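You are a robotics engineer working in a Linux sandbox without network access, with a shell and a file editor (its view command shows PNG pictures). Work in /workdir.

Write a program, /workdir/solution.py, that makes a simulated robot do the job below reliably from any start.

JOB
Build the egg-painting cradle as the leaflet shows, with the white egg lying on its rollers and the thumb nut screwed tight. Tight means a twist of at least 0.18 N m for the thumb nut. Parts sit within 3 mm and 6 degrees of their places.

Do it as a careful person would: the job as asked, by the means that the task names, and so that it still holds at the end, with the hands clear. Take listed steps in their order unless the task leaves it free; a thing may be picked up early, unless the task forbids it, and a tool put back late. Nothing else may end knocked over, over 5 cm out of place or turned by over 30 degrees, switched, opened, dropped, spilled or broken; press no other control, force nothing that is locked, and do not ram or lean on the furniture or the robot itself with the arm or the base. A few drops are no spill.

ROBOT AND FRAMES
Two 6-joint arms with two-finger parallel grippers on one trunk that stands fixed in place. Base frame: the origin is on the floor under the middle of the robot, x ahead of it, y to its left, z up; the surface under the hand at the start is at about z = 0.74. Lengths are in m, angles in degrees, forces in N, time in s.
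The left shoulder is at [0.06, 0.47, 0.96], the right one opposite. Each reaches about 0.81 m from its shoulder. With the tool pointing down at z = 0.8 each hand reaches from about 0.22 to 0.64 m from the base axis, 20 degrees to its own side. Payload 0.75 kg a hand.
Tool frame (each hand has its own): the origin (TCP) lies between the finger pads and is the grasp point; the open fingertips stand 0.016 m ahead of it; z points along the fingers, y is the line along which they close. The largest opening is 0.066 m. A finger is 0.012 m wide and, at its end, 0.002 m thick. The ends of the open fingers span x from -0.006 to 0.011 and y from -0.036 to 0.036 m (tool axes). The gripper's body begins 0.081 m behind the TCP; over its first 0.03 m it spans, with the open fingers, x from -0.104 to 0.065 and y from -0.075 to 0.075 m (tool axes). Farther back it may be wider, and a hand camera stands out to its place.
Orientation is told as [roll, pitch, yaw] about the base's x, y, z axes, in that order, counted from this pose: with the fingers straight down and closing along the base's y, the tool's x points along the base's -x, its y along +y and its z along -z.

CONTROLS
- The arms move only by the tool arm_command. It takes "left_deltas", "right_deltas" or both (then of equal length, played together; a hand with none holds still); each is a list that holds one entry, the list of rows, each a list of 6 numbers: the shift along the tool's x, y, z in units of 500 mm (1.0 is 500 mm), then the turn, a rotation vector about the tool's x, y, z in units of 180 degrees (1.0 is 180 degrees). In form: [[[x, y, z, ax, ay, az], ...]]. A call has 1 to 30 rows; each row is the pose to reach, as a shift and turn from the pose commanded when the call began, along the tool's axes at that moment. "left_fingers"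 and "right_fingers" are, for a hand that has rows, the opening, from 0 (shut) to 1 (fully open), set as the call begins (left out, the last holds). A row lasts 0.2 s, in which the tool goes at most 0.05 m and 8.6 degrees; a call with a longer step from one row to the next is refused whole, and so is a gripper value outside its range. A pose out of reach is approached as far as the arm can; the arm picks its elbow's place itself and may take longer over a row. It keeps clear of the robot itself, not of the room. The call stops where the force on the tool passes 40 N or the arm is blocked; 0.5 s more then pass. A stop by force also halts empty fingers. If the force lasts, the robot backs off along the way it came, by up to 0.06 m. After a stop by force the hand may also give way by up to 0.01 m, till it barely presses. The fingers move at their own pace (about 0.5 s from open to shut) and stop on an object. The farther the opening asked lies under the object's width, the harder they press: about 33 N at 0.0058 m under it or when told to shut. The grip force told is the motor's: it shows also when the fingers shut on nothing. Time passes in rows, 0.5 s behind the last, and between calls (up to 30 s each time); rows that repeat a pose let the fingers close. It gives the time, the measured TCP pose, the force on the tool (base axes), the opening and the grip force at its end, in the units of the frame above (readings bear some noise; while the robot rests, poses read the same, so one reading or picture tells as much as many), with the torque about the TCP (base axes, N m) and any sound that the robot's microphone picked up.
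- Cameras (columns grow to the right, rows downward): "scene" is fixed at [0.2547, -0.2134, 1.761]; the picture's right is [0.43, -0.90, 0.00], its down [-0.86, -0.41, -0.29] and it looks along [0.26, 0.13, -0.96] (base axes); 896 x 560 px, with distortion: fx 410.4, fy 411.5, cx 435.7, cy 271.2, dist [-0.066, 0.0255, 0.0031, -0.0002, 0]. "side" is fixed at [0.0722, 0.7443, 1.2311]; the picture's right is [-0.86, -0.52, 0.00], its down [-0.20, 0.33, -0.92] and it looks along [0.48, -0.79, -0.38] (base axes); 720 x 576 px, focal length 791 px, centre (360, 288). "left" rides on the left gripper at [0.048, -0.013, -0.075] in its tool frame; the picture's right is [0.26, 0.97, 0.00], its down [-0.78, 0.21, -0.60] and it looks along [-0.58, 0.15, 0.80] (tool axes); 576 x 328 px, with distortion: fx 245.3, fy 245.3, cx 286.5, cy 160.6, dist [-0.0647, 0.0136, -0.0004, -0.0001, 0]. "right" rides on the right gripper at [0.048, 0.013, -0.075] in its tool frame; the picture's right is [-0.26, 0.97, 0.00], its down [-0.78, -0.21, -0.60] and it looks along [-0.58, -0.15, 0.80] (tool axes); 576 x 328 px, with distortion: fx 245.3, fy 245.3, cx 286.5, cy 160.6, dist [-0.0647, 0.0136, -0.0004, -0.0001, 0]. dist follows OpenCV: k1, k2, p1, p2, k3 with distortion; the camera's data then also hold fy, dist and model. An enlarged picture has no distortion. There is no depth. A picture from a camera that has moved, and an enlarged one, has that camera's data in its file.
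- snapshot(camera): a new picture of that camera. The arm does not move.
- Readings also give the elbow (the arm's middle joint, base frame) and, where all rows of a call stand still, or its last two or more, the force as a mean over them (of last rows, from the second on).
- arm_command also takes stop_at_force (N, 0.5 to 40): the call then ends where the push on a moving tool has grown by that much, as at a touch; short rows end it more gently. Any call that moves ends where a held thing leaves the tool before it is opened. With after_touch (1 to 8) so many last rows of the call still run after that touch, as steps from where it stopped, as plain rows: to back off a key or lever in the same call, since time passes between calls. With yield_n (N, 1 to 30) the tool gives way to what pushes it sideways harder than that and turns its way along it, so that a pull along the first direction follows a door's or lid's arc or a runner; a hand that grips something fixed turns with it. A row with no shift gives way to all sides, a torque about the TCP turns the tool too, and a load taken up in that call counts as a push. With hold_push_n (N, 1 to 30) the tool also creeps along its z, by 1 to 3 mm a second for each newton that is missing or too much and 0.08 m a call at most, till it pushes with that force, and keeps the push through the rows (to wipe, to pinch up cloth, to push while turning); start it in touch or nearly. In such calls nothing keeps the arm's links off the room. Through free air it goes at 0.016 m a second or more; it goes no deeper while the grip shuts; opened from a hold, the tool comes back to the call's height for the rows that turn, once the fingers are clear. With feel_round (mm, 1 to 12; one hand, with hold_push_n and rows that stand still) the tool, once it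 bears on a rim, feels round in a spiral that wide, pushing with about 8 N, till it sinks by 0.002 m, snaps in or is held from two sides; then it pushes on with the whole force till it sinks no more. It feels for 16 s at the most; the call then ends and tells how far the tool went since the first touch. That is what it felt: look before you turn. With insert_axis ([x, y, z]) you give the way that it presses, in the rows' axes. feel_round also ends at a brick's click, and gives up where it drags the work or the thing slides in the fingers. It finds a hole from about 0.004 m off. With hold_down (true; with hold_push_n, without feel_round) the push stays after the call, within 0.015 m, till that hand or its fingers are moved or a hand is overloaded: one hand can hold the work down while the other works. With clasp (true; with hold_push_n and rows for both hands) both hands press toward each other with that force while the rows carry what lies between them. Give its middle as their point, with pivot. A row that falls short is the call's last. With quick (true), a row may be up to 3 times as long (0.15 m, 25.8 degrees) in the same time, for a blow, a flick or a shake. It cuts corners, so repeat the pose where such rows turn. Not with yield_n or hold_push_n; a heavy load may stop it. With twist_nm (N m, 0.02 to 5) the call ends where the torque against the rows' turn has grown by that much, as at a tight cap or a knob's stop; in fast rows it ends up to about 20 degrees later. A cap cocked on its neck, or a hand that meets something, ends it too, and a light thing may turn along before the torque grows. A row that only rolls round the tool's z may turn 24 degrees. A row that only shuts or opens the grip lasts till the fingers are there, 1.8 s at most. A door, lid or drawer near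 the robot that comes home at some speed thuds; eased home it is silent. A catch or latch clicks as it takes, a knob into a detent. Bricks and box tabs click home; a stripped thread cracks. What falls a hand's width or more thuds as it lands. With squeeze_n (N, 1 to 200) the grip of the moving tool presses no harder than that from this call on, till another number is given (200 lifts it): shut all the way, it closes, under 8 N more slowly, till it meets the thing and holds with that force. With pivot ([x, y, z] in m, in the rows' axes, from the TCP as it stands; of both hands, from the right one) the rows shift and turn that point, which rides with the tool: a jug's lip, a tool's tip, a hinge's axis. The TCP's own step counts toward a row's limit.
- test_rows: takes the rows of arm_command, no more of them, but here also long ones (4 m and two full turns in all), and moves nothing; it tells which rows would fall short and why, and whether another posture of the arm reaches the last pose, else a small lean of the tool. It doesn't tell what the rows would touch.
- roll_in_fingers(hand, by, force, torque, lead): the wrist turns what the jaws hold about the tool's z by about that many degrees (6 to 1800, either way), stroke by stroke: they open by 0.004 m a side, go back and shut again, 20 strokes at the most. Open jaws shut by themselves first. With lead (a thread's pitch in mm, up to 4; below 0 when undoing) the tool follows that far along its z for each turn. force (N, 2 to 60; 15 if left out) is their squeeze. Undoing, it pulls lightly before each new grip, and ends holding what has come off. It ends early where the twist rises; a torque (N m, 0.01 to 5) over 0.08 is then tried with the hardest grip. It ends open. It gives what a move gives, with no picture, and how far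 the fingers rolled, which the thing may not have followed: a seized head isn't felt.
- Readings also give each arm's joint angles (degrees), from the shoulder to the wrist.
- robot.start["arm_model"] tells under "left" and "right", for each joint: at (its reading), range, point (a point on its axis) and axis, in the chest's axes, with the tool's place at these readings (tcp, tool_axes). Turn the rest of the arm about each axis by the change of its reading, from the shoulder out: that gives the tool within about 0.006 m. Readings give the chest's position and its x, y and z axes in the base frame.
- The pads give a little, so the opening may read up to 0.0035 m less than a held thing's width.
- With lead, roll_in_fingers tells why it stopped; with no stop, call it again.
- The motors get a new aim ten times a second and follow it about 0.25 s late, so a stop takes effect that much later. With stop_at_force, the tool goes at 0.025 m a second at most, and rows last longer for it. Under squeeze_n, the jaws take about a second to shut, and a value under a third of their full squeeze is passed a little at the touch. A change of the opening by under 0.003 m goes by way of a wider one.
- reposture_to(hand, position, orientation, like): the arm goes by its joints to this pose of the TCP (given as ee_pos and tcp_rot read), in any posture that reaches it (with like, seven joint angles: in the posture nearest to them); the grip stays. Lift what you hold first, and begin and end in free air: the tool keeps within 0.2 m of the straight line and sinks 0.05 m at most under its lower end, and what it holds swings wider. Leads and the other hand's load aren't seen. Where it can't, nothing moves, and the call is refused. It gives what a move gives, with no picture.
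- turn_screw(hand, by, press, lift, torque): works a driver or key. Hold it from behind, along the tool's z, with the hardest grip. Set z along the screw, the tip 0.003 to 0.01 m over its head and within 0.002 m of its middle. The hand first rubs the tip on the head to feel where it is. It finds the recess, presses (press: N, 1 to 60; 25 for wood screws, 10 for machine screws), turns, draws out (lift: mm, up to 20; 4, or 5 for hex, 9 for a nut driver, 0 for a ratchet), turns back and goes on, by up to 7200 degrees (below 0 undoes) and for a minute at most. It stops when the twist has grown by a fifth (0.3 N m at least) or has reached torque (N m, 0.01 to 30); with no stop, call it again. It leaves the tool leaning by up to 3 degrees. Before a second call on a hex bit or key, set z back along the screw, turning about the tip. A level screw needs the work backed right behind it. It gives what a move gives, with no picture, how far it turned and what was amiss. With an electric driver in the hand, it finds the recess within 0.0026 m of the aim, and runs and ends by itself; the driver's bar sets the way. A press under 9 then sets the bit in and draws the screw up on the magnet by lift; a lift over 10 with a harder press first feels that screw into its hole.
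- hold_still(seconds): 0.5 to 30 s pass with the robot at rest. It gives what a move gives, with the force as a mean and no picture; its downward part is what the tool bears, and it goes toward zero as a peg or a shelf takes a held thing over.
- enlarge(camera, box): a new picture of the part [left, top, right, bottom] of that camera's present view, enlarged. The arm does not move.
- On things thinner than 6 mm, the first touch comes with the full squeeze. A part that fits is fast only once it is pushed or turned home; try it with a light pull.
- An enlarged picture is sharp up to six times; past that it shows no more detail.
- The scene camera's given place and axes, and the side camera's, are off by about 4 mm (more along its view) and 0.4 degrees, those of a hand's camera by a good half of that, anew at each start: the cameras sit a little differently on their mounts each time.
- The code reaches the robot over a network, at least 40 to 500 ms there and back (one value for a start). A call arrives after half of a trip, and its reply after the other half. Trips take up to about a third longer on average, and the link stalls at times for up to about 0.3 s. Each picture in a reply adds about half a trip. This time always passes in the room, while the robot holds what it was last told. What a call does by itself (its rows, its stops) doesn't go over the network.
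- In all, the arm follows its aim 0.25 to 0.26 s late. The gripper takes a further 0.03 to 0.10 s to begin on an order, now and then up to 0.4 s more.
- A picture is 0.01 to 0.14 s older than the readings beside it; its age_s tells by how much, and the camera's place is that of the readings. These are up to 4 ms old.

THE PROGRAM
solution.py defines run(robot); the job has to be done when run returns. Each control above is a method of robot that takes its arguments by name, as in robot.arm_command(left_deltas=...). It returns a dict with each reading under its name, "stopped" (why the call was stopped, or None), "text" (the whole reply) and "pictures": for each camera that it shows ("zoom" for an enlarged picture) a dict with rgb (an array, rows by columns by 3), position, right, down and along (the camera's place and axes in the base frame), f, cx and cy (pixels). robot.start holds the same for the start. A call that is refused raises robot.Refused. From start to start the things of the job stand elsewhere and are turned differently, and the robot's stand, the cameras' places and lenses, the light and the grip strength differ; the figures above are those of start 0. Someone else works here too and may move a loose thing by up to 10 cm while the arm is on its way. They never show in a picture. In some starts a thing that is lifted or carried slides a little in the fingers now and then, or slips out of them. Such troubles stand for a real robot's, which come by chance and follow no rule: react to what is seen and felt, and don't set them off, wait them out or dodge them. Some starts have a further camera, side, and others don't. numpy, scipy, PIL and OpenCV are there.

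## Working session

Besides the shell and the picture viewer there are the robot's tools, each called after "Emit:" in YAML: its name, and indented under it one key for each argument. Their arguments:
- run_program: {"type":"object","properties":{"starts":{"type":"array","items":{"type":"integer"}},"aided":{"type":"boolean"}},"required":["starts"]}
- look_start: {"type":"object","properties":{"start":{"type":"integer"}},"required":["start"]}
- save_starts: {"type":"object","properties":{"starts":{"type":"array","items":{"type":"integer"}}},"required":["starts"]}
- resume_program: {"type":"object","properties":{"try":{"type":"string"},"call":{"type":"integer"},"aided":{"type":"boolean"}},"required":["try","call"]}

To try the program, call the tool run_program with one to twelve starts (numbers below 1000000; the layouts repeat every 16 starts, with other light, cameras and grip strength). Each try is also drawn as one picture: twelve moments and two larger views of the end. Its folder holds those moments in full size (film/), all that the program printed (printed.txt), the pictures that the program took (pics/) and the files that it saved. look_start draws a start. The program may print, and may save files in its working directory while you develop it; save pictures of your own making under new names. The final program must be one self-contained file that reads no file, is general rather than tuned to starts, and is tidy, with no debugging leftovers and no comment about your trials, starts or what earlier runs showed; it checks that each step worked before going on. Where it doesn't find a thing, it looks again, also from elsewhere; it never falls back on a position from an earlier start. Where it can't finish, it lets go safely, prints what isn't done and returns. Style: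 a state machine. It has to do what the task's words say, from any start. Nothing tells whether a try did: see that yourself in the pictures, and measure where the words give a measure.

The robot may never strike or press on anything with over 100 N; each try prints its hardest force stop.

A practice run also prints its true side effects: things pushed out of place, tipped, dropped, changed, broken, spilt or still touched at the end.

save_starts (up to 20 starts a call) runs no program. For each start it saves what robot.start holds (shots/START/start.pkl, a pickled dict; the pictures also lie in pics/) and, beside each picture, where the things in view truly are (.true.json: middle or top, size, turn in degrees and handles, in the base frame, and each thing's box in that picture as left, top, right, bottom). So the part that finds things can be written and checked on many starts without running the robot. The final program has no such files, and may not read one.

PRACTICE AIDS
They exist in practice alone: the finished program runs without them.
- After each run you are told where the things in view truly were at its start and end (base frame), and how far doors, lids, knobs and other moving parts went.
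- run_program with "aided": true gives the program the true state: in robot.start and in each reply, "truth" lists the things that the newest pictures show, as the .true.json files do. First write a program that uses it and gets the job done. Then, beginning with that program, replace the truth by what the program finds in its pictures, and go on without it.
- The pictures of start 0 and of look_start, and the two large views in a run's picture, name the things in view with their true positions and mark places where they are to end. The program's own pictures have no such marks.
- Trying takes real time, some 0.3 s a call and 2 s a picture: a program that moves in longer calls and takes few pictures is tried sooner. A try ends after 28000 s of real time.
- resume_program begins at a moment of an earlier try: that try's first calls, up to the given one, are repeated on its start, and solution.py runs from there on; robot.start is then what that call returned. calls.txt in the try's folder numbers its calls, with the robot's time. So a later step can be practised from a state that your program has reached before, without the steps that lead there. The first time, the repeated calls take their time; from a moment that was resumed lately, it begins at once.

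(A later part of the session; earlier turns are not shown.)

```bash
cd /workdir && cat src/80_builder*
```

```text
# ---------------------------------------------------------------- the state machine

PATIENCE = 9
TIGHT, AMPLY_TIGHT = 0.18, 0.33
FREE_RUN = 0.8 * 360 * THREAD / PITCH


class Builder:
    """Each state does one step, checks that it worked, and gives the next state."""

    def __init__(self, robot):
        self.robot, self.parts = robot, kit()
        self.arms = [Arm(robot, side) for side in ("left", "right")]
        self.bench = Bench(robot, self.arms)
        self.planner = Planner(self.bench)
        self.part, self.arm = self.parts[0], self.arms[0]
        self.plan = self.origin = self.place = self.hold = self.span = None
        self.setbacks = collections.Counter()
        self.calibrated, self.surveys, self.goes, self.turned, self.twist = False, 0, 0, 0, 0.0

    def run(self):
        state = self.survey
        while state:
            try:
                state = state()
            except (Trouble, self.robot.Refused) as trouble:
                print(f"{self.part.name}: {trouble}")
                self.setbacks[self.part] += 1
                excess = self.setbacks[self.part] - PATIENCE
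                state = self.recover if excess < 3 else self.let_go if excess < 5 else self.report

    # ---- helpers

    @property
    def other(self):
        return self.arms[1 - self.arms.index(self.arm)]

    @property
    def hopeless(self):
        return self.setbacks[self.part] > PATIENCE

    def seat(self, part):
        return Place(self.bench.base.T @ part.seat, part.depth, part.sweep)

    def sits(self):
        """Whether the part is well within the tolerance of its seat. If so, it counts as seated from now on."""
        if self.part.is_at(self.seat(self.part).T, 2.4, 4.8):
            self.bench.seated.append(self.part)
        return self.part in self.bench.seated

    def go(self, arm, q):
        if self.bench.watcher is arm:
            self.bench.watcher = None
        if np.abs(q - arm.q).max() > 1:
            arm.follow(self.planner.path(arm, q), 0.8 if arm.held else 1.5)

    def park(self, *arms, inward=0):
        for arm in arms:
            self.go(arm, arm.parked + inward * arm.sign * np.eye(6)[0])

    def watch(self, arm, other_eye):
        """Brings the arm's camera to where it sees the part from another side than the other eye. False if it can't."""
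        q = self.planner.watching_posture(arm, self.part, other_eye[:3, 3])
        if q is not None:
            self.go(arm, q)
            if arm.opening < FULL_OPENING:
                arm.set_fingers(FULL_OPENING)
            self.bench.watcher = arm
        return q is not None

    def see(self, doubt, variants=shift([0])):
        """Looks at the part, and if need be once more, with more doubt."""
        before = self.part.T
        for widening in (1, 2.5):
            fit = self.bench.look(self.arm, self.part, widening * doubt, variants)
            if fit.share(self.part) > SEEN:
                break
            self.part.T = before
        else:
            raise Trouble("it isn't where it was")
        if fit.expected[self.bench.base] > 150 and fit.share(self.bench.base) < 0.25:
            raise Trouble("the base isn't where it was")
        return fit

    def see_held(self, swings=(0,)):
        """Looks at the part in the fingers, where it may have slid, or swung by about one of these angles.

        The pads keep all but the egg square to themselves.
        """
        part, T = self.part, self.arm.T @ shift(z=8 * MM)
        if self.arm.width < EMPTY:
            raise Trouble("it has slipped out")
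        part.T = nudged(part.T, np.r_[0, 0, 0, np.cross((part.T @ self.plan.grip.T)[:3, 1], T[:3, 1])])
        askew = 4 if part.name == "egg" else 0.8
        self.see(spread((3.5, 2, 3.5), (askew, 5, askew), T[:3, :3]), inverse(part.T) @ T @ turn(Y, swings) @ inverse(T) @ part.T)

    def goal(self, height=0.0):
        """Where the part is to be, or that far above. Places are kept in the base's axes, since the base may slide."""
        return shift(z=height) @ self.bench.base.T @ self.place.T

    def tool_for(self, height):
        return self.goal(height) @ inverse(self.part.T) @ self.arm.T

    def way_in(self):
        """The tool's poses along the part's entry, which leans and slides toward the arm's shoulder."""
        (lean, track), depth = self.part.entry if self.place.depth else CROSSWISE, self.place.depth
        foot = pose(self.goal(depth - self.part.half[2])[:3, 3], self.bench.base.T[:3, :3])
        toward = np.array([-1, -self.arm.sign, 1])
        return foot @ pose(track * toward * MM) @ turn(unit(np.cross(Z, toward)), lean) @ inverse(foot) @ self.tool_for(depth)

    def height(self):
        return (self.part.T - self.goal())[2, 3]

    def wheel(self, axis, hold, start, end, drift=np.zeros(3)):
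        """Turns the hand clockwise about the z of a pose, from one angle to another, and shifts it by drift a degree."""
        angles = np.linspace(start, end, 2 + int(abs(end - start) / 4.5))[1:]
        poses = pose(np.outer(angles, drift)) @ axis @ turn(Z, -angles) @ hold
        self.arm.follow(self.arm.model.joints(poses), free=self.arm.opening > 0)

    def stroke(self, span, steps, enough):
        """Grips the nut, turns it step by step till the twist is enough, lets go and turns back. Gives the twists felt."""
        arm, nut, bench = self.arm, self.part, self.bench
        if bench.look(arm).share(bench.base, *bench.seated) < 0.25:
            raise Trouble("the cradle isn't where it was")
        arm.settle(nut.T @ self.hold, 4, 1.4)
        arm.set_fingers(0)
        if not arm.grips(28 * MM):
            raise Trouble("the fingers missed it")
        axis, twists = shift(z=(arm.T - nut.T @ self.hold)[2, 3]) @ nut.T, []
        homeward = np.clip(0.2 * (self.origin.T - nut.T)[:3, 3], -1.5 * MM, 1.5 * MM) * [1, 1, 0]
        for angle in np.linspace(0, span, steps + 1)[1:]:
            self.wheel(axis, self.hold, angle - span / steps, angle, homeward / span)
            twists.append(arm.twist())
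            if twists[-1] > enough:
                break
        arm.ease()
        arm.set_fingers(NUT_OPENING)
        self.turned += angle
        nut.T = shift(z=-min(PITCH * MM * angle / 360, nut.T[2, 3] - TABLE - NUT_HOME * MM)) @ nut.T
        self.wheel(shift(z=4 * MM) @ nut.T, self.hold, angle, 0)
        return twists

    # ---- finding things

    def survey(self):
        """Finds everything anew from above. The arms wait elsewhere each time, so as to hide something else."""
        bench = self.bench
        self.park(*self.arms, inward=35 * (self.surveys % 2))
        self.surveys += 1
        bench.known = list(bench.seated)
        views = bench.overview()
        bench.find_board(views)
        bench.find_parts(views, [part for part in self.parts if part not in bench.known])
        return self.choose if self.calibrated else self.calibrate

    def calibrate(self):
        """Lets each hand's camera see the board from several sides, to learn where the hand truly is."""
        board = self.bench.board
        for arm in self.arms:
            shares = []
            for q in self.planner.varied_outlooks(arm, apply(board.T, [-0.03, -0.1 * arm.sign, 0]), 6):
                self.go(arm, q)
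                shares.append(self.bench.look(arm).share(board))
            self.park(arm)
            if sum(share > 0.6 for share in shares) < 4:
                arm.model = Calibration(*arm.model.nominal)
                raise Trouble(f"the {arm.side} hand's camera doesn't find the board")
        self.calibrated = True
        return self.choose

    def choose(self):
        left = [part for part in self.parts if part not in self.bench.seated]
        self.part = (left + self.parts[-1:])[0]
        if self.hopeless:
            return self.leave
        if not left:
            return self.inspect if self.twist else self.steady
        return self.locate if self.part in self.bench.known and self.surveys % 4 < 3 else self.look_around

    def look_around(self):
        """Searches the table with the hands' cameras, when the surveys miss the part or keep mistaking it."""
        bench = self.bench
        bench.known = [part for part in bench.known if part is not self.part]
        for arm in self.arms:
            for x, y in ((0.35, 0.4), (0.6, 0.4), (0.6, 0.1), (0.35, 0.1)):
                for q in self.planner.varied_outlooks(arm, np.array([x, -y * arm.sign, TABLE]), 1):
                    arm.opening = FULL_OPENING
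                    self.go(arm, q)
                    bench.find_parts(bench.look(arm).views, [part for part in self.parts if part not in bench.known])
                if self.part in bench.known:
                    return self.locate
            self.park(arm)
        raise Trouble("it isn't to be found")

    def locate(self):
        """Gets the part's pose from above and, with the nearer hand that can, from the side."""
        for self.arm in sorted(self.arms, key=lambda arm: arm.sign * self.part.position[1]):
            self.park(self.other)
            if self.watch(self.arm, self.bench.scene):
                break
        part = self.part
        self.bench.follow_board()
        if self.setbacks[part]:
            part.variants = np.concatenate([part.variants, inverse(part.T) @ leaning(part.T @ part.variants[:2])])
        sight = Rotation.align_vectors([self.bench.scene[:3, 3] - part.position], [Z])[0].as_matrix()
        views = self.see(spread((3.5, 3.5, 9), (9, 9, 5), sight), part.variants).views
        self.bench.refit(views, [part], [part.T, part.T @ part.double], spread(1, 2))
        part.variants = shift([0])
        self.surveys = 0
        return self.choose if self.sits() else self.think

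    # ---- moving a part

    def think(self):
        part = self.part
        self.plan = self.planner.transfer(part, part.T, self.seat(part))
        if not self.plan:
            self.setbacks[part] += 1
            self.plan = self.planner.relay(part, self.seat(part))
        if not self.plan:
            raise Trouble("no hand can get at it")
        self.plan = self.plan._replace(place=self.plan.place.moved(inverse(self.bench.base.T)))
        return self.approach

    def approach(self):
        """Brings the open hand over the part, and makes sure that the part is still there."""
        part, plan, self.arm = self.part, self.plan, self.plan.arm
        planned, self.hold = part.T, inverse(part.T) @ plan.pick
        self.park(self.other)
        self.arm.opening = plan.grip.opening
        self.go(self.arm, self.arm.model.joints(drawn_back(plan.pick, HOVER)))
        self.see(spread(2, 4))
        if part.is_at(planned, 6, 10):
            return self.grip
        self.setbacks[part] += 1
        return self.leave if self.hopeless else self.think

    def grip(self):
        part, arm, grip = self.part, self.arm, self.plan.grip
        T = part.T @ self.hold
        arm.settle(drawn_back(T, 9 * MM), 3, 0.3 * (grip.opening - grip.width) / MM)
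        arm.settle(T, 3, 1.0)
        arm.set_fingers(0)
        if not arm.grips(grip.width):
            raise Trouble("the fingers missed it")
        arm.held, part.T, self.goes = part, T @ inverse(grip.T), 0
        self.origin = Place(part.T, part.depth if gap([part], [self.bench.board, self.bench.base]) < -3 * MM else 0.0)
        arm.line(shift(z=HOVER) @ arm.T)
        return self.carry

    def carry(self):
        """Takes the part over its place, or over another if it has swung so far in the fingers that the hand can't reach that.

        The hand's own camera tells only of a gross swing; the fine measure is taken with the other hand's help.
        """
        part, arm = self.part, self.arm
        self.goes, believed = self.goes + 1, part.T
        self.see_held(range(-75, 76, 25) if self.goes > 1 else [0])
        if part.is_at(believed, 8, 12):
            part.T = believed
        hold = inverse(part.T) @ arm.T
        wanted = [] if self.goes > 2 or self.hopeless else [self.plan.place.moved(self.bench.base.T)]
        for place in itertools.chain(wanted, [self.origin], self.planner.resting_places(part)):
            T = self.planner.placing(arm, part, place, [hold], self.plan.grip.parting)[1]
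            if T is not None:
                break
        else:
            return self.let_go
        self.place = place._replace(T=inverse(self.bench.base.T) @ T @ inverse(hold))
        self.park(self.other)
        self.go(arm, arm.model.joints(self.tool_for(place.depth + 22 * MM)))
        self.watch(self.other, arm.T @ arm.model.camera)
        self.see_held()
        arm.line(self.tool_for(place.depth + 12 * MM))
        return self.enter

    def enter(self):
        """Lines the part up just over its place and rubs it lightly over the rim, till it goes in."""
        arm, depth = self.arm, self.place.depth
        for _ in range(5):
            arm.line(shift(z=2.5 * MM) @ self.way_in()[0])
            self.see_held()
            arm.settle(self.way_in()[0], 4, 0.8)
            if not depth:
                return self.lower
            arm.follow(arm.model.joints(self.way_in()[1:]), 0.03, free=False)
            if 3 * MM < self.height() < depth - 2.8 * MM:
                arm.line(shift(z=1 * MM - self.height()) @ arm.T, 0.1, free=False)
            if self.height() < 0.6 * depth:
                return self.lower
        raise Trouble("it doesn't go in")

    def lower(self):
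        """Rights the part and sets it down, and once more if it has come to rest askew."""
        for _ in range(2):
            for height, low_enough in ((1, 0.7), (-2, 1.5), (-3, 0)):
                self.arm.line(self.tool_for(height * MM), 0.15, free=False)
                if self.height() < low_enough * MM:
                    break
            self.see_held()
            if self.part.is_at(self.goal(min(self.height(), 2 * MM)), 1.8, 5):
                break
        if not self.part.is_at(self.goal(), 3.5, 6):
            raise Trouble("it isn't down in its place")
        if self.place.sweep:
            self.wheel(self.goal(-2 * MM), inverse(self.goal()) @ self.arm.T, 0, self.place.sweep)
        return self.release

    def release(self):
        part, arm = self.part, self.arm
        arm.ease()
        arm.held = None
        arm.set_fingers(max(self.plan.grip.parting, arm.width + 5 * MM))
        arm.line(drawn_back(arm.T, HOVER))
        self.see(spread(2, 4))
        if not self.sits():
            if part.at(self.goal()).is_at(self.seat(part).T, 1, 1):
                raise Trouble("it doesn't sit right")
            self.setbacks[part] += not part.is_at(self.bench.base.T @ self.plan.place.T, 20, 30)
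        return self.choose

    # ---- screwing the nut down

    def steady(self):
        """One hand holds the loose base down; the other comes over the nut."""
        nut, bench = self.part, self.bench
        nut.T = shift(z=(nut.T - self.seat(nut).T)[2, 3]) @ self.seat(nut).T
        self.origin = Place(nut.T)
        self.park(*self.arms)
        self.arm, self.hold, self.span = self.planner.screwing(nut)
        swept = [body for T in nut.T @ turn(Z, np.linspace(-self.span, 0, 5)) @ self.hold for body in self.arm.bodies(T, NUT_OPENING)]
        T, helper = self.planner.pressing(self.other, swept), self.other
        if T is not None:
            helper.opening = 4 * MM
            self.go(helper, helper.model.joints(drawn_back(T, HOVER + 8 * MM)))
            helper.line(shift(z=6 * MM) @ T)
            helper.press(T, 14)
        self.arm.opening = NUT_OPENING
        self.go(self.arm, self.arm.model.joints(drawn_back(nut.T @ self.hold, HOVER)))
        bench.look(self.arm)
        self.arm.line(shift(z=4 * MM) @ nut.T @ self.hold)
        return self.screw

    def screw(self):
        """Runs the nut down. While it can't be near the end of its thread, only an ample twist counts."""
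        if self.turned > 2 * FREE_RUN:
            self.turned = FREE_RUN
            return self.inspect
        enough = AMPLY_TIGHT if self.turned < FREE_RUN else TIGHT
        return self.tighten if max(self.stroke(self.span, 3, enough)) > enough else self.screw

    def tighten(self):
        """Two slow strokes. One high reading might be friction, so each needs two, or an ample one."""
        for _ in range(2):
            twists = sorted(self.stroke(50, 10, AMPLY_TIGHT))
            if twists[-1] < AMPLY_TIGHT and twists[-2] < TIGHT:
                return self.screw
        self.twist = twists[-1]
        return self.inspect

    # ---- ending, and going wrong

    def clear(self):
        """Takes the empty hands off whatever they touch."""
        for arm in (self.arm, self.other):
            if not arm.held and gap(arm.bodies(arm.T, arm.width), self.bench.obstacles(), 15 * MM) < 15 * MM:
                if not arm.opening:
                    arm.ease()
                    arm.set_fingers(arm.width + 10 * MM)
                arm.line(drawn_back(arm.T, HOVER + 10 * MM))

    def inspect(self):
        """Looks the finished cradle over from above and from both sides."""
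        bench, nut = self.bench, self.part
        self.clear()
        self.park(*self.arms)
        bench.find_board(bench.overview())
        self.watch(self.arm, bench.scene)
        self.watch(self.other, self.arm.T @ self.arm.model.camera)
        bench.seated.remove(nut)
        self.twist, twist = 0.0, self.twist
        views = self.see(spread((1, 1, 2), 1.5)).views
        if np.linalg.norm((nut.T - self.seat(nut).T)[:2, 3]) > 3 * MM:
            raise Trouble("it isn't on the stud")
        bench.seated.append(nut)
        if not twist or nut.position[2] > TABLE + (NUT_HOME + 1.4) * MM:
            raise Trouble("it isn't screwed down yet")
        self.twist = twist
        for part in self.parts[:-1]:
            if bench.refit(views, [part], [part.T], spread(1.5, 3))[0][0] < 0.25 or not part.is_at(self.seat(part).T, 3, 6):
                bench.seated.remove(part)
        return self.leave

    def recover(self):
        """Lifts a part that is still in the fingers for another go; else clears the hands and starts from a new survey."""
        arm = self.arm
        if arm.held and arm.width > EMPTY:
            if gap([arm.held], self.bench.obstacles(arm.held), 15 * MM) < 15 * MM:
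                arm.line(shift(z=HOVER) @ arm.T)
            return self.carry if self.goes < 3 else self.let_go
        arm.held = None
        self.clear()
        return self.leave if self.hopeless else self.survey

    def let_go(self):
        """Without relying on sight, takes a held part back to where the fingers shut on it, and opens them there."""
        arm = self.arm
        if arm.held:
            self.park(self.other)
            self.go(arm, arm.model.joints(shift(z=HOVER) @ self.origin.T @ self.hold))
            arm.line(self.origin.T @ self.hold, free=False)
            arm.held = None
        return self.recover

    def leave(self):
        self.park(*self.arms)
        return self.report

    def report(self):
        undone = [f"the {part.name} isn't in its place" for part in self.parts if part not in self.bench.seated]
        undone += ["the thumb nut isn't tight"] * (not self.twist)
        print("Not done: " + "; ".join(undone) if undone else f"Done: the cradle is built and its nut took {self.twist:.2f} N m.")


def run(robot):
    Builder(robot).run()
```

```bash
cd /workdir && cat src/00* src/55* src/58* src/60*
```

```text
"""Builds the egg-painting cradle."""

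import collections
import copy
import itertools

import cv2
import numpy as np
from scipy.sparse.csgraph import connected_components
from scipy.spatial import ConvexHull
from scipy.spatial.transform import Rotation

COLOURS = {
    "wood": (186, 155, 113), "teal": (80, 113, 117), "blue": (76, 114, 160), "orange": (218, 120, 57),
    "red": (182, 60, 55), "steel": (142, 141, 141), "black": (40, 40, 41), "white": (212, 209, 206),
    "brass": (143, 107, 35), "slot": (61, 45, 27), "bore": (42, 22, 1), "paper": (205, 203, 203),
    "unsure": (40, 40, 41),
}
MATERIALS = list(COLOURS)
# ---------------------------------------------------------------- the parts, and how they can be gripped

Grip = collections.namedtuple("Grip", "T width opening parting cost")
ALIKE_STEP = 10

# Ways into a place: the part's lean, and the track of its foot (mm along, across and above the rim).
# A leaning plate leads with one corner, which catches first at the slot's side and then at its end.
Entry = collections.namedtuple("Entry", "lean track")
CORNER_FIRST = Entry(4.5, ((-2.3, -1.9, 3.5), (-2.3, -1.9, -1), (-2.3, 2.5, -2), (-2.3, 0.5, -3), (3.2, 0, -4), (0, 0, -6)))
CROSSWISE = Entry(0, ((0, 0, 2.5), (0, 0, -1.5), (0, 1.3, -2), (0, -1.3, -3), (1.3, 0, -3.5), (-1.3, 0, -4), (0, 0, -5)))


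def grips(point, width, depth, tilts, yaw=0, cost=0.0, spare=14):
    """Tool poses in a part's axes: leaning by each tilt, with the fingertips depth mm beyond the point."""
    above = shift(*np.multiply(point, MM)) @ turn(Z, yaw)
    back = shift(-2.5 * MM, 0, (depth - FINGERTIP) * MM)
    widths = np.array([width, width + spare, width + min(spare, 8.5)]) * MM
    return [Grip(above @ turn(Y, -tilt) @ DOWN @ turn(Z, flip) @ back, *widths, cost) for tilt in tilts for flip in (0, 180)]


class Part(Body):
    """A loose part.

    seat: its pose on the base; depth, entry: how far and how it goes in; alike, axis: the turns that leave it the same;
    mark: the solid whose colour gives it away; rests: the other ways in which it can lie; sweep: the turn that it gets at its seat;
    double: the pose, in its own axes, that is most easily mistaken for the true one; variants: all that the pictures allow.
    """

    def __init__(self, name, solids, colour, seat, depth, grips_, alike=turn(Z, [0]), axis=None, rests=(), sweep=0,
                 double=turn(Z, 180), entry=CROSSWISE):
        super().__init__(name, solids)
        self.seat, self.depth, self.entry, self.grips, self.axis = seat, depth * MM, entry, grips_, axis
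        self.alike = alike if axis is None else (alike[:, None] @ turn(axis, np.arange(0, 360, ALIKE_STEP))).reshape(-1, 4, 4)
        self.mark = next(solid for solid in solids if MATERIALS[solid.material] == colour)
        self.rests = [turn(X, roll) @ turn(Y, pitch) for roll, pitch in ((0, 0), *rests)]
        self.sweep, self.double, self.variants = sweep, double, shift([0])

    def telling(self, doubt):
        if self.axis is None:
            return doubt
        spin = np.r_[0, 0, 0, self.T[:3, :3] @ self.axis]
        return doubt - np.outer(spin, spin @ doubt)

    def off(self, T):
        """How far it is from the pose T: the shift, and the least angle to any pose alike."""
        axis = self.axis
        if axis is None:
            return self.position - T[:3, 3], np.degrees(np.linalg.norm(difference(self.T, T @ self.alike)[:, 3:], axis=1).min())
        return self.position - T[:3, 3], min(angle_between(self.T[:3, :3] @ axis, A[:3, :3] @ axis) for A in T @ self.alike)

    def is_at(self, T, mm, degrees):
        away, angle = self.off(T)
        return np.linalg.norm(away) < mm * MM and angle < degrees


def kit():
    """The parts in the leaflet's order."""
    tilts, either_way = range(-75, 76, 5), turn(Z, [0, 180])

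    def seat(x, y, z, yaw=0):
        return shift(x * MM, y * MM, z * MM) @ turn(Z, yaw)

    def plate(name, y):
        holds = (grips((0, 0, 6), 8, 12, tilts) + grips((0, 0, 0), 8, 6, range(90, 271, 15), cost=1)
                 + grips((9.15, 0, 24), 45.7, 0, range(-130, 131, 5), yaw=90, cost=3, spare=4.6)
                 + grips((0, 0, -24), 40, 1, range(50, 151, 10), yaw=90, cost=1.5, spare=10))
        return Part(name, plate_shape(), "blue", seat(SLOT_X, y, BASE_TOP - PLATE_SHOULDER), 12, holds, either_way,
                    rests=((90, 0), (0, 45), (0, 90), (180, 0)), entry=CORNER_FIRST)

    def roller(name, x, colour, **options):
        shaft, *wheels = roller_shape(colour == "red")
        finger, rims = Body("finger", finger_shape()), Body("wheels", wheels)
        holds = [grip for along in (-47, -37, -31, 0, 31, 37, 47) for depth, spare, cost in ((7, 14, 0), (4, 9, 1.5))
                 for grip in grips((along, 0, 0), 6, depth, range(-50, 51, 10), cost=cost + abs(along) / 100, spare=spare)
                 if gap([finger.at(grip.T @ shift(y=3 * MM))], [rims]) > -1.2 * MM]
        holds += grips((0, 0, 4.5), 34, 0, [0], yaw=90, cost=1.5)
        return Part(name, [shaft] + wheels, colour, seat(x, 0, 63, -90), 12, holds, axis=X, **options)

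    return [plate("right plate", -SLOT_Y), plate("left plate", SLOT_Y),
            roller("plain roller", SLOT_X + NOTCH_X, "black", alike=either_way), roller("drive roller", SLOT_X - NOTCH_X, "red"),
            Part("egg", egg_shape(), "white", seat(SLOT_X, 0, 89.3, -90), 0, grips((0, 0, 0), 44, 8, tilts[1::2]), axis=X),
            Part("pen guide", guide_shape(), "orange", seat(POST_X - GUIDE_HOLE_X, 0, POST_TOP + 5), 9.5,
                 [g for x in (40, 10, -5, -20, -38) for g in grips((x, 0, 2), 24, 3, tilts, cost=abs(10 - x) / 30)]
                 + [g._replace(T=turn(X, 90) @ g.T) for g in grips((-10, 0, 6), 10, 2, tilts[::3], cost=2)],
                 turn(X, [0, 180]), rests=((45, 0), (90, 0))),
            Part("thumb nut", nut_shape(), "brass", seat(POST_X, 0, NUT_HOME + THREAD), 2.2,
                 grips((0, 0, 2), 28, 5, range(0, 76, 5)) + grips((0, 0, 1), 28, 1, range(80, 181, 10), cost=1),
                 axis=Z, rests=((34, 0), (90, 0), (180, 0)), sweep=60, double=shift(z=4 * MM) @ turn(X, 180))]
# ---------------------------------------------------------------- searching pictures by colour

class Glance:
    """Every other pixel of a view, beside what the known bodies would show there."""

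    SCATTER = np.array([1.1, 0.7, 0.7])

    def __init__(self, view, bodies):
        self.view, self.bodies = view, list(bodies)
        tones = view.tones[::2, ::2]
        self.shape, tones = tones.shape[:2], tones.reshape(-1, 3)
        self.rays = view.rays(2.0 * np.indices(self.shape)[::-1].reshape(2, -1).T)
        self.depth, self.material = cast(bodies, view.eye, self.rays)[:2]
        x, y, _ = (view.eye + self.rays * np.minimum(self.depth, 9)[:, None]).T
        self.on_table = (0.18 < x) & (x < 0.82) & (np.abs(y) < 0.65)
        ground = self.on_table & (self.material <= MATERIALS.index("teal"))
        light = np.median((tones - TONES[self.material])[ground], axis=0) if ground.any() else 0
        self.misfit = np.minimum((((tones - light)[:, None] - TONES) ** 2) @ self.SCATTER ** -2, 10)

    def add(self, body):
        depth, material = cast([body], self.view.eye, self.rays)[:2]
        self.material, self.depth = np.where(depth < self.depth, material, self.material), np.minimum(depth, self.depth)
        self.bodies.append(body)

    def gain(self, material, pixels=slice(None)):
        """How much better than the known bodies this material accounts for the pixels."""
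        i = np.arange(len(self.rays))[pixels]
        counts = self.on_table[i] & (self.material[i] < MATERIALS.index("paper"))
        return (self.misfit[i, self.material[i]] - self.misfit[i, material]) * counts

    def spots(self, material, least, most):
        """The pixels of each patch of this colour that nothing known accounts for, and whose area is within bounds."""
        mask = (self.gain(material) > 3).reshape(self.shape).astype(np.uint8)
        count, labels = cv2.connectedComponents(cv2.morphologyEx(mask, cv2.MORPH_OPEN, np.ones((2, 2))))
        areas = np.bincount(labels.ravel(), (2 * np.minimum(self.depth, 9) / self.view.f) ** 2)
        return [np.flatnonzero(labels == k) for k in np.argsort(-areas) if k and least < areas[k] < most]

    def ground(self, points):
        """The usual height of what is known to lie under the points."""
        eye = points.mean(0) + 0.12 * Z
        rays = unit(points - eye)
        return np.median(eye[2] + rays[:, 2] * cast(self.bodies, eye, rays)[0])

    def guesses(self, part):
        """For each spot of the part's colour and size, its score and the poses that would account for it best."""
        eye, mark, found = self.view.eye, part.mark, []
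        for spot in self.spots(mark.material, 0.25 * mark.radius ** 2, 9 * mark.radius ** 2)[:5]:
            ray, scored = unit(self.rays[spot].mean(0)), []
            size = part.radius / self.depth[spot].mean()
            if cv2.minEnclosingCircle(self.view.project(eye + self.rays[spot]).astype(np.float32))[1] > 1.2 * size * self.view.f:
                continue
            near = np.flatnonzero(self.rays @ ray > np.cos(2.2 * size))
            for rest in part.rests:
                corners, level = apply(rest, mark.corners - mark.centre), TABLE + 20 * MM
                for _ in range(3):
                    centre = eye + ray * (level - corners[:, 2].min() - eye[2]) / ray[2]
                    level = self.ground(centre + corners * [0.7, 0.7, 1])
                for T in pose(centre) @ turn(Z, np.arange(0, 360, 9)) @ rest @ pose(-mark.centre):
                    depth, material = cast([part.at(T)], eye, self.rays[near])[:2]
                    seen = depth < self.depth[near] + 5 * MM
                    scored.append((self.gain(material[seen], near[seen]) @ (2 * depth[seen] / self.view.f) ** 2, T))
            scored.sort(key=lambda guess: -guess[0])
            poses = []
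            for score, T in scored:
                if score > 0.8 * scored[0][0] > 0 and not any(part.at(T).is_at(other, 20, 50) for other in poses):
                    poses.append(T)
            found += [(scored[0][0], poses[:5])] * bool(poses)
        return found
# ---------------------------------------------------------------- what is where

TABLE = 0.74
SEEN = 0.36


def leaning(poses):
    """Each of the poses tipped to six sides, as when a thing lies partly on another."""
    return np.concatenate([nudged(T, np.pad(circle(0.55, sides=6), ((0, 0), (3, 1)))) for T in poses])


class Bench:
    """The things on the table, and the looks that keep their places up to date."""

    def __init__(self, robot, arms):
        self.robot, self.arms = robot, arms
        self.scene = camera_pose(robot.start["pictures"]["scene"])
        self.table = Body("table", [Solid(box((0, 1200), (-1000, 1000), (-300, 0)), "wood")], shift(z=TABLE))
        self.board, self.base = Body("board", board_shape()), Body("base", base_shape())
        self.leaflet, self.deck = Body("leaflet", leaflet_shape()), Body("deck", deck_shape())
        self.known, self.seated, self.watcher = [], [], None

    def obstacles(self, *but):
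        return [b for b in (self.table, self.deck, self.board, self.base, self.leaflet, *self.known) if b not in but]

    def hands(self, *but):
        return [body for arm in self.arms if arm not in but for body in arm.bodies(arm.T, arm.width) + [arm.forearm_at(arm.q)]]

    def surroundings(self, *bodies):
        return self.obstacles(self.table, *bodies) + self.hands()

    def exposure(self, part, eye, *but):
        """How much of the part is hidden from the eye neither by things nor by hands, these arms' aside."""
        sights = apply(part.T, part.cloud[::3]) - eye
        return np.mean(cast(self.obstacles(part) + self.hands(*but), eye, unit(sights))[0] > np.linalg.norm(sights, axis=1))

    def views(self, camera, T, point=None, radius=0.0, widest=1.0):
        """A list of one new view, of a ball about the point or of all that the camera sees.

        It is empty if the ball is out of sight, or fills more than the given share of the picture anyway.
        """
        lens = self.robot.start["pictures"][camera]
        size = np.array(lens["rgb"].shape[1::-1])
        low, high = 0 * size, size
        if point is not None:
            p = apply(inverse(T), point)
            slope, half = p[:2] / max(p[2], 1e-3), max(lens["f"] * radius / max(p[2], 1e-3), size[1] / 12)
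            uv = lens["f"] * slope * (1 + lens.get("dist", [0])[0] * min(slope @ slope, 1.5)) + [lens["cx"], lens["cy"]]
            if (uv < 0).any() or (uv > size).any() or 2 * half > widest * size[1]:
                return []
            low = np.clip(uv - half, 0, size - 2 * half)
            high = low + 2 * half
        return [View(self.robot.enlarge(camera=camera, box=[int(v) for v in (*low, *high)])["pictures"]["zoom"], T)]

    def overview(self):
        return [view for y in (-0.33, 0, 0.3) for view in self.views("scene", self.scene, (0.5, y, TABLE), 0.32)]

    def refit(self, views, bodies, poses, doubt):
        """Fits the first body, with the rest riding on it, from each pose. Gives (share, pose), best first, and keeps the best.

        Of poses that look alike, one in which the body rests on something is better than one in which it floats.
        """
        results, holder = [], Unknown(bodies[0].T, doubt, bodies)
        for T in poses:
            holder.put(T)
            for _ in range(2):
                unknown = Unknown(bodies[0].T, bodies[0].telling(doubt), bodies)
                fit = Fit(views, [unknown], bodies, self.surroundings(*bodies))
                if np.abs(unknown.x).max() < 1:
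                    break
            holder.T = unknown.T
            results.append((fit.share(), unknown.T))
        results.sort(key=lambda result: 40 * max(gap([bodies[0].at(result[1])], self.obstacles(*bodies), 4 * MM), 0) - result[0])
        holder.put(results[0][1])
        return results

    def find_board(self, views):
        """Finds the board, the base on it and the leaflet behind it, and by them the scene camera's own pose."""
        glances = [Glance(view, [self.table]) for view in views]
        spots = [g.view.eye + g.rays[i] * g.depth[i, None] for g in glances for i in g.spots(MATERIALS.index("teal"), 0.002, 1)]
        if not spots:
            raise Trouble("the board isn't to be seen")
        (x, y), (length, width), angle = cv2.minAreaRect(np.vstack(spots)[:, :2].astype(np.float32))
        outline = shift(x, y, TABLE) @ turn(Z, (angle + 90 * (length > width) + 90) % 180 - 90)
        if not self.seated:
            self.base.T = outline
        cradle = [self.base] + self.seated
        self.refit(views, [self.board], [outline], sliding(6, 1))
        if self.refit(views, cradle, [self.base.T], sliding(8, 4))[0][0] < 0.5:
            x, y, yaw = np.mgrid[-0.09:0.1:0.03, -0.09:0.1:0.03, -16:17:16].reshape(3, -1)
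            self.refit(views, cradle, self.base.T @ shift(x, y) @ turn(Z, yaw), sliding(10, 6))
        camera = Unknown(self.scene, spread(5, 0.5), views)
        fit = Fit(views, [camera, Unknown(self.base.T, sliding(2, 1), cradle)], [self.board] + cradle,
                  self.surroundings(self.board, *cradle))
        if min(fit.share(self.board), fit.share(self.base)) < 0.5:
            raise Trouble("the board and the base aren't clearly seen")
        self.scene = camera.T
        self.refit(views, [self.leaflet], self.board.T @ shift(0.165, [-0.1, 0, 0.1]), sliding(28, 4))

    def follow_board(self):
        """The board is loose too, and takes the cradle along when it slides."""
        self.refit(self.overview(), [self.board, self.base] + self.seated, [self.board.T], sliding(2, 0.5))

    def recognise(self, views, part, guesses):
        """Fits the part from each set of poses. It becomes known if the best fit is good, and shows all of it."""
        best = [(0.45, None)]
        for poses in guesses:
            results = self.refit(views, [part], poses, spread(3, 6))
            if results[0][0] > best[0][0] and any(view.shows(view.project(apply(part.T, part.cloud))).all() for view in views):
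                best = results
            if best[0][0] > 0.7:
                break
        if best[0][1] is not None:
            part.T = best[0][1]
            part.variants = inverse(part.T) @ [T for share, T in best[:5] if share > 0.6 * best[0][0]]
            self.known.append(part)
        return part in self.known

    def find_parts(self, views, parts):
        """Searches the views for these parts, the last first, since the drive roller would pass for a plain one."""
        glances = [Glance(view, self.obstacles() + self.hands()) for view in views]
        plates = [part for part in parts if part.name.endswith("plate")]
        for part in [part for part in parts[::-1] if part not in plates] + plates:
            if part.name == "plain roller" and not any(other.name == "drive roller" for other in self.known):
                continue
            guesses = sorted((guess for g in glances for guess in g.guesses(part)), key=lambda guess: -guess[0])[:5]
            if (self.recognise(views, part, [poses for _, poses in guesses])
                    or self.recognise(views, part, [leaning(poses[:2]) for _, poses in guesses[:3]])):
                for glance in glances:
                    glance.add(part)
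        plates = [plate for plate in plates if plate in self.known]
        for plate, found in zip(plates, sorted(map(copy.copy, plates), key=lambda plate: plate.position[1])):
            plate.T, plate.variants = found.T, found.variants

    def look(self, arm, part=None, doubt=None, variants=None):
        """Fits the hand, the base and perhaps a part to new pictures from all the cameras that see them."""
        readings, sights = self.robot.hold_still(seconds=0.5), {}
        for each in self.arms:
            each.read(readings)
        for looker in [arm] + [self.watcher] * (self.watcher not in (None, arm)):
            camera = looker.T @ looker.model.camera
            views = self.views(looker.side, camera)
            if part:
                views += self.views(looker.side, camera, part.position, min(part.radius + 22 * MM, 58 * MM), 0.72)
            sights[looker] = views, Unknown(camera, 1.3 * looker.model.doubt(looker.q), views + [looker.held] * bool(looker.held))
        exposed = part and self.exposure(part, self.scene[:3, 3]) > 0.15
        above = self.views("scene", self.scene, part.position, 90 * MM) if exposed else []
        views = [view for views, _ in sights.values() for view in views] + above
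        at_hand = np.linalg.norm((arm.T - self.base.T)[:2, 3]) < 0.12
        base = Unknown(self.base.T, sliding(1.5, 1) if at_hand else sliding(0.2, 0.15),
                       [self.base] + [p for p in self.seated if p is not part])
        fixed = [self.board, *base.riders]
        unknowns = [hand for _, hand in sights.values()] + [base, Unknown(self.scene, spread(0.1, 0.005), above)]
        fit = Fit(views, unknowns, fixed, self.surroundings(*fixed))
        if part:
            self.refit(views, [part], part.T @ variants, doubt)
            unknowns.append(Unknown(part.T, part.telling(doubt), [part]))
            fit = Fit(views, unknowns, fixed + [part], self.surroundings(part, *fixed), search=False)
        if fit.share() > SEEN:
            for looker, (_, hand) in sights.items():
                looker.model.learn(looker.q, hand.T, fit.uncertainty(hand))
        return fit
```

```bash
cd /workdir && cat src/70* src/50*
```

```text
# ---------------------------------------------------------------- choosing grips and paths

Plan = collections.namedtuple("Plan", "cost arm grip pick place")
HOVER, NUT_OPENING = 30 * MM, 42 * MM


class Place(collections.namedtuple("Place", "T depth sweep", defaults=(0.0, 0))):
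    def moved(self, T):
        return self._replace(T=T @ self.T)


def strain(q):
    """The cost of a posture: it grows near a stretched elbow, a straight wrist and the joints' ends."""
    _, shoulder, elbow, forearm, pitch, roll = np.moveaxis(q, -1, 0)
    room = np.stack([(elbow - 25) / 55, (150 - elbow) / 20, (68 - shoulder) / 6, (pitch - 14) / 20, (120 - pitch) / 15,
                     (150 - np.abs(forearm)) / 40, (168 - np.abs(roll)) / 20])
    return np.where(room.min(0) > 0, 3 * (np.clip(1 - room, 0, 1) ** 2).sum(0), np.inf)


def drawn_back(T, distance):
    """The tool's pose moved as steeply upward as it can go without a finger nearing what lies between them."""
    way = unit(Z - T[2, 1] * T[:3, 1] - 0.3 * T[:3, 2])
    return shift(*(distance * way)) @ T


class Planner:
    def __init__(self, bench):
        self.bench, self.fences = bench, [Body("fence", [solid]) for solid in fence_shape()]

    def obstacles(self, *but):
        return self.bench.obstacles(*but) + self.fences

    def tightness(self, arm, T, opening, obstacles):
        """The cost of the open hand's nearness to things at T and on the way to it."""
        hands = [b for d in (0, 12 * MM, HOVER) for b in arm.bodies(drawn_back(T, d), opening)]
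        tips = gap(hands[1:3], obstacles, 3 * MM)
        rest = gap(hands[:1] + hands[3:], obstacles, 10 * MM) if tips > 0.7 * MM else 0
        return (1 - tips / (3 * MM)) ** 2 + 3 * (1 - rest / (10 * MM)) ** 2 if rest > 2 * MM else np.inf

    def best_pose(self, arm, poses, costs, opening, obstacles, bound):
        best = bound, None
        for k in np.argsort(costs):
            if costs[k] >= best[0]:
                break
            cost = costs[k] + self.tightness(arm, poses[k], opening, obstacles)
            if cost < best[0]:
                best = cost, poses[k]
        return best

    def hand_poses(self, arm, part, place, holds):
        """For each hold and each alike turn of the part at its place: the tool's pose and its cost before obstacles."""
        poses = place.T @ part.alike @ np.array(holds)[:, None]
        costs = np.full(poses.shape[:2], np.inf)
        corners = np.vstack([solid.corners for solid in arm.palm.solids])
        clear = (poses[..., 2, 2] < -0.15) & ((poses[..., 2, :3] @ corners.T).min(-1) + poses[..., 2, 3] > TABLE + 2 * MM)
        if clear.any():
            costs[clear] = strain(arm.model.joints(poses[clear]))
        costs = np.max([np.roll(costs, k, 1) for k in range(1 + place.sweep // ALIKE_STEP)], axis=0)
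        return poses, costs + (1 + poses[..., 2, 2]) + 1.5 * poses[..., 2, 1] ** 2

    def placing(self, arm, part, place, holds, opening, bound=10.0):
        """The cost and the tool's pose for the best of these holds on the part at its place; the pose may be None."""
        poses, costs = self.hand_poses(arm, part, place, holds)
        return self.best_pose(arm, poses.reshape(-1, 4, 4), costs.ravel(), opening, self.obstacles(part), bound)

    def transfer(self, part, start, place, bound=12.0):
        """The cheapest way to take the part from the pose start to a place in one grip, or None."""
        obstacles, holds, best = self.obstacles(part), [grip.T for grip in part.grips], None
        for arm in self.bench.arms:
            (picks, pick_costs), (ends, end_costs) = (self.hand_poses(arm, part, at, holds) for at in (Place(start), place))
            least = pick_costs.min(1) + end_costs.min(1) + [grip.cost for grip in part.grips]
            for k in np.argsort(least):
                if least[k] >= bound - 0.1:
                    break
                grip = part.grips[k]
                second, end = self.best_pose(arm, ends[k], end_costs[k], grip.parting, obstacles,
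                                             bound - grip.cost - pick_costs[k].min())
                if end is not None:
                    first, pick = self.best_pose(arm, picks[k], pick_costs[k], grip.opening, obstacles, bound - grip.cost - second)
                    if pick is not None:
                        bound = first + second + grip.cost
                        best = Plan(bound, arm, grip, pick, place)
        return best

    def resting_places(self, part):
        """Where the part can be set down for a while: in a free slot, or on a clear patch of the table."""
        bench = self.bench
        if part.name.endswith("plate"):
            slot = bench.base.T @ shift(y=-2 * part.seat[1, 3]) @ part.seat
            if gap([part.at(slot)], [other for other in bench.known if other is not part]) > 0:
                yield Place(slot, part.depth)
        for x, y in itertools.product((0.32, 0.4), (0, 0.15, -0.15, 0.38, -0.4)):
            for rest in part.rests:
                poses = shift(x, y, TABLE - apply(rest, part.cloud)[:, 2].min()) @ turn(Z, np.arange(0, 360, 45)) @ rest
                if gap([part.at(T) for T in poses], bench.obstacles(bench.table, part), 8 * MM) >= 8 * MM:
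                    yield from map(Place, poses)

    def relay(self, part, seat):
        """A first move for a part that no single grip takes to its seat: to where a second one can, or else may."""
        bound, best = 30.0, None
        for place in itertools.islice(self.resting_places(part), 50):
            first = None if part.is_at(place.T, 30, 30) else self.transfer(part, part.T, place, min(bound, 12.0))
            if first:
                second = self.transfer(part, place.T, seat, min(bound - first.cost, 12.0))
                cost = first.cost + (second.cost if second else 15)
                if cost < bound:
                    bound, best = cost, first
            if bound < 3:
                break
        return best

    def screwing(self, nut):
        """The arm that is to turn the nut, its hold at the start of a stroke, and the stroke's angle."""
        holds, bound, best = [grip.T for grip in grips((0, 0, 3), 28, 5, range(0, 58, 3))], 10.0, None
        for arm, (stroke, cost) in itertools.product(self.bench.arms, ((90, 0), (70, 0.6), (50, 1.6))):
            more, T = self.placing(arm, nut, Place(nut.T, 0, stroke), holds, NUT_OPENING, bound - cost)
            if T is not None:
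                bound, best = cost + more, (arm, inverse(nut.T) @ T, stroke)
        if not best:
            raise Trouble("no hand can turn it")
        return best

    def pressing(self, arm, others):
        """A pose in which the shut fingertips rest on the base, clear of the other bodies, or None."""
        poses = self.bench.base.T @ np.array([grip.T for x in (-55, -15, 35) for yaw in range(0, 360, 20)
                                              for grip in grips((x, -74 * arm.sign, BASE_TOP), 0, 0, range(0, 51, 10), yaw)])
        costs = strain(arm.model.joints(poses)) + 3 * (1 + poses[:, 2, 2])
        T = self.best_pose(arm, shift(z=8 * MM) @ poses, costs, 4 * MM, self.obstacles() + others, 10.0)[1]
        return None if T is None else shift(z=-8 * MM + 5.5 * MM * abs(T[2, 0])) @ T

    def path(self, arm, goal):
        """Joint angles that lead to the goal in an arch high enough to clear the things on the table."""
        held = arm.held
        obstacles, hold = self.obstacles(held) + self.bench.hands(arm), held and inverse(arm.T) @ held.T

        def room(q):
            T = arm.model.tool(q)
            return gap(arm.bodies(T, max(arm.opening, arm.width)) + ([held.at(T @ hold)] if held else []), obstacles, 25 * MM)

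        start, best = arm.q, (-np.inf, None)
        count = 3 + int(np.abs((goal - start) / [2, 2, 3, 7, 7, 12]).max())
        for rise in (0, 3, 6, 10, 15, 22):
            path = np.linspace(start, goal, count) - rise * np.eye(6)[1]
            least = min(map(room, path[1:-1]))
            best = max(best, (least, [path[0], path[-1], goal] if rise else [goal]), key=lambda option: option[0])
            if least > 20 * MM:
                break
        return best[1]

    def outlooks(self, arm, point, tilts):
        """Postures from which the hand's camera sees the point, with the hand well clear of everything."""
        bearing, tilt, roll = np.array(list(itertools.product(range(-105, 106, 15), tilts, range(0, 360, 45)))).T
        cameras = pose(point) @ turn(Z, bearing) @ turn(Y, 180 - tilt) @ turn(Z, roll) @ shift(z=-0.3) @ turn(X, -12)
        poses = cameras @ inverse(arm.model.camera)
        joints = arm.model.joints(poses)
        easy = (strain(joints) < 0.3) & (np.abs(joints[:, 3]) < 75) & (poses[:, 2, 2] < -0.5)
        air = self.obstacles() + self.bench.hands(arm) + [self.bench.table.at(shift(z=TABLE + 0.06))]
        return np.array([q for q, T in zip(joints[easy], poses[easy])
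                         if gap(arm.bodies(T, FULL_OPENING) + [arm.forearm_at(q)], air, 45 * MM) >= 45 * MM])

    def varied_outlooks(self, arm, point, count):
        joints = self.outlooks(arm, point, (15, 45))
        chosen = sorted(joints, key=lambda q: np.abs(q[3:] - [0, 70, 0]).sum())[:1]
        while 0 < len(chosen) < count:
            apart = np.linalg.norm((joints - np.array(chosen)[:, None]) * [2, 2, 2, 1.5, 2, 1], axis=2).min(0)
            chosen.append(joints[apart.argmax()])
        return chosen[:1] + sorted(chosen[1:], key=lambda q: q[5])

    def watching_posture(self, arm, part, other_eye):
        """Where the hand sees most of the part, and across the other eye's line of sight."""
        def merit(q):
            eye = (arm.model.tool(q) @ arm.model.camera)[:3, 3]
            across = np.linalg.norm(np.cross(unit(eye - part.position), unit(other_eye - part.position)))
            return self.bench.exposure(part, eye, arm) + across - np.abs(q - arm.q).sum() / 1500

        return max(self.outlooks(arm, part.position, (55, 70)), key=merit, default=None)
# ---------------------------------------------------------------- moving an arm

DOWN = turn(Y, 180)
FULL_OPENING, EMPTY = 66 * MM, 2.5 * MM
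STIFFNESS = np.array([200, 300, 250, 15, 60, 10])


class Trouble(Exception):
    """A step went wrong."""


def friction(q):
    """How far each joint trails its order: the middle and the half width of the band in which it sticks."""
    lever = levers(q)
    upper, fore = np.sin(np.radians([q[1] + 11.2, q[1] + q[2]]))
    middle = [0, -0.6 - 1.13 * upper + 0.18 * fore - lever[2], 0.58 - 0.75 * fore - 0.6 * lever[2],
              -2.5 * lever[3], -1.9 * lever[4], 0]
    half = [0.15, 0.16 + abs(0.56 * upper + 0.51 * fore + 0.66 * lever[2]), max(0.2, 0.36 * fore + 1.35 * lever[2] - 0.28),
            0.2, 0.28, 0.27]
    return np.array(middle), np.array(half)


def within_reach(start, end):
    """The postures, as few as a row's length allows, that lead from start to end."""
    step = difference(forward(end), forward(start))
    rows = max(np.linalg.norm(step[:3]) / 0.047, np.degrees(np.linalg.norm(step[3:])) / 8)
    return list(np.linspace(start, end, 2 + int(rows))[1:])


class Arm:
    """Moves by joint angles, ordering each joint ahead by what its friction holds back."""

    def __init__(self, robot, side):
        self.robot, self.side = robot, side
        self.sign = 1 if side == "right" else -1
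        self.mirror = np.array([self.sign, 1, 1, self.sign, 1, self.sign])
        self.shoulder = shift(0.06, -0.47 * self.sign, 0.96)
        self.parked = self.mirror * [-5, -25, 118, 0, 80, 0]
        self.opening, self.held = FULL_OPENING, None
        self.read(robot.start)
        self.ordered = self.q + friction(self.q)[0]
        lens = inverse(self.shoulder @ forward(self.q)) @ camera_pose(robot.start["pictures"][side])
        self.model = Calibration(self.shoulder, lens)
        self.palm, self.finger = Body("palm", palm_shape(lens)), Body("finger", finger_shape())
        self.forearm = Body("forearm", [Solid(box((-28, 28), (-32, 32), (-330, 25)), "unsure")])

    def read(self, reply):
        """Takes the joint angles, made finer by the tool's pose, and the fingers' opening."""
        self.reply, self.width = reply, reply[f"{self.side}_width"]
        q = self.mirror * np.delete(reply[f"{self.side}_joint angles"], 2)
        axes = Rotation.from_euler("xyz", reply[f"{self.side}_tcp_rot"], degrees=True).as_matrix()
        scale = inverse(spread(0.1, 0.04))
        miss = scale @ difference(pose(reply[f"{self.side}_ee_pos"], axes) @ DOWN, self.shoulder @ forward(q))
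        J = scale @ jacobian(q).T * np.radians(0.04)
        q = q + 0.04 * np.linalg.solve(J.T @ J + np.eye(6), J.T @ miss)
        if self.held:
            self.held.T = self.model.tool(q) @ inverse(self.T) @ self.held.T
        self.q = q

    @property
    def T(self):
        return self.model.tool(self.q)

    def bodies(self, T, opening):
        fingers = [self.finger.at(T @ np.diag([1, s, 1, 1]) @ shift(y=opening / 2)) for s in (-1, 1)]
        return [self.palm.at(T)] + fingers

    def forearm_at(self, q):
        return self.forearm.at(self.model.shoulder @ chain(q + self.model.zeros)[3])

    def order(self, postures):
        """Sends the arm through these joint angles, a row for each."""
        for first in range(0, len(postures), 30):
            batch = np.array(postures[first:first + 30])
            rows = difference(inverse(forward(self.ordered)) @ forward(batch), np.eye(4)) / np.repeat([0.5, np.pi], 3)
            fingers = float(np.clip(self.opening / FULL_OPENING, 0, 1))
            self.read(self.robot.arm_command(**{f"{self.side}_deltas": [rows.tolist()], f"{self.side}_fingers": fingers}))
            self.ordered = batch[-1]
            if self.reply["stopped"] or "out of reach" in self.reply["text"] or np.abs(self.q - self.ordered).max() > 12:
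                self.ordered = self.q + friction(self.q)[0]
                raise Trouble(f"the {self.side} arm stopped: {self.reply['stopped'] or 'it fell short'}")

    def follow(self, path, pace=1.0, free=True):
        """Runs along a path of joint angles, and ends with the joints at ease.

        Rows count from the order before, so what a move in free air misses corrects the record of that order.
        """
        postures, start = [], self.q
        for end in path:
            step = np.abs(np.radians(end - start) @ jacobian(np.array([start, (start + end) / 2, end]))).max(0)
            size = max(np.linalg.norm(step[:3]) / (24 * MM), np.degrees(np.linalg.norm(step[3:])) / 5,
                       np.abs(end - start).max() / 8)
            for q in np.linspace(start, end, 2 + int(size / pace))[1:]:
                middle, half = friction(q)
                postures += within_reach(postures[-1] if postures else self.ordered,
                                         q + middle + np.clip((end - start) / 0.04, -1, 1) * half)
            start = end
        self.order(postures + [postures[-1]] * 2 + [start + friction(start)[0]])
        if free:
            self.ordered = self.ordered + (0.5 if len(postures) > 8 else 0.2) * np.clip(self.q - start, -1.5, 1.5)

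    def line(self, T, pace=0.4, free=True):
        """Moves the tool straight to T."""
        step = difference(T, self.T)
        count = 1 + int(max(np.linalg.norm(step[:3]) / (10 * MM), np.degrees(np.linalg.norm(step[3:])) / 3))
        self.follow(self.model.joints(nudged(self.T, np.linspace(0, step, count + 1)[1:])), pace, free)

    def settle(self, T, tries, mm):
        """Moves to T again and again till the tool comes to rest near enough."""
        for _ in range(tries):
            self.line(T)
            if np.linalg.norm((self.T - T)[:3, 3] * [1, 1, 0.6]) < mm * MM:
                return

    def ease(self):
        """Takes the load off whatever the tool touches."""
        self.follow([self.q], free=False)

    def press(self, T, newtons):
        """Presses down at T, by ordering the joints as far beyond as they give way under that force."""
        q = self.model.joints(T)
        self.follow([q, q + np.degrees(newtons * levers(q) / STIFFNESS)], 0.2, free=False)

    def set_fingers(self, opening):
        self.opening = opening
        self.order([self.ordered])

    def grips(self, width):
        """Whether the shut fingers have something of this width between them."""
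        return max(width - 4.5 * MM, EMPTY) < self.width < width + 2 * MM

    def twist(self):
        """The torque against a clockwise turn about the vertical, as felt by the last joint, which has the least friction."""
        along = forward(self.q)[:3, 2]
        return along @ self.reply[f"{self.side}_torque"] / along[2]
```

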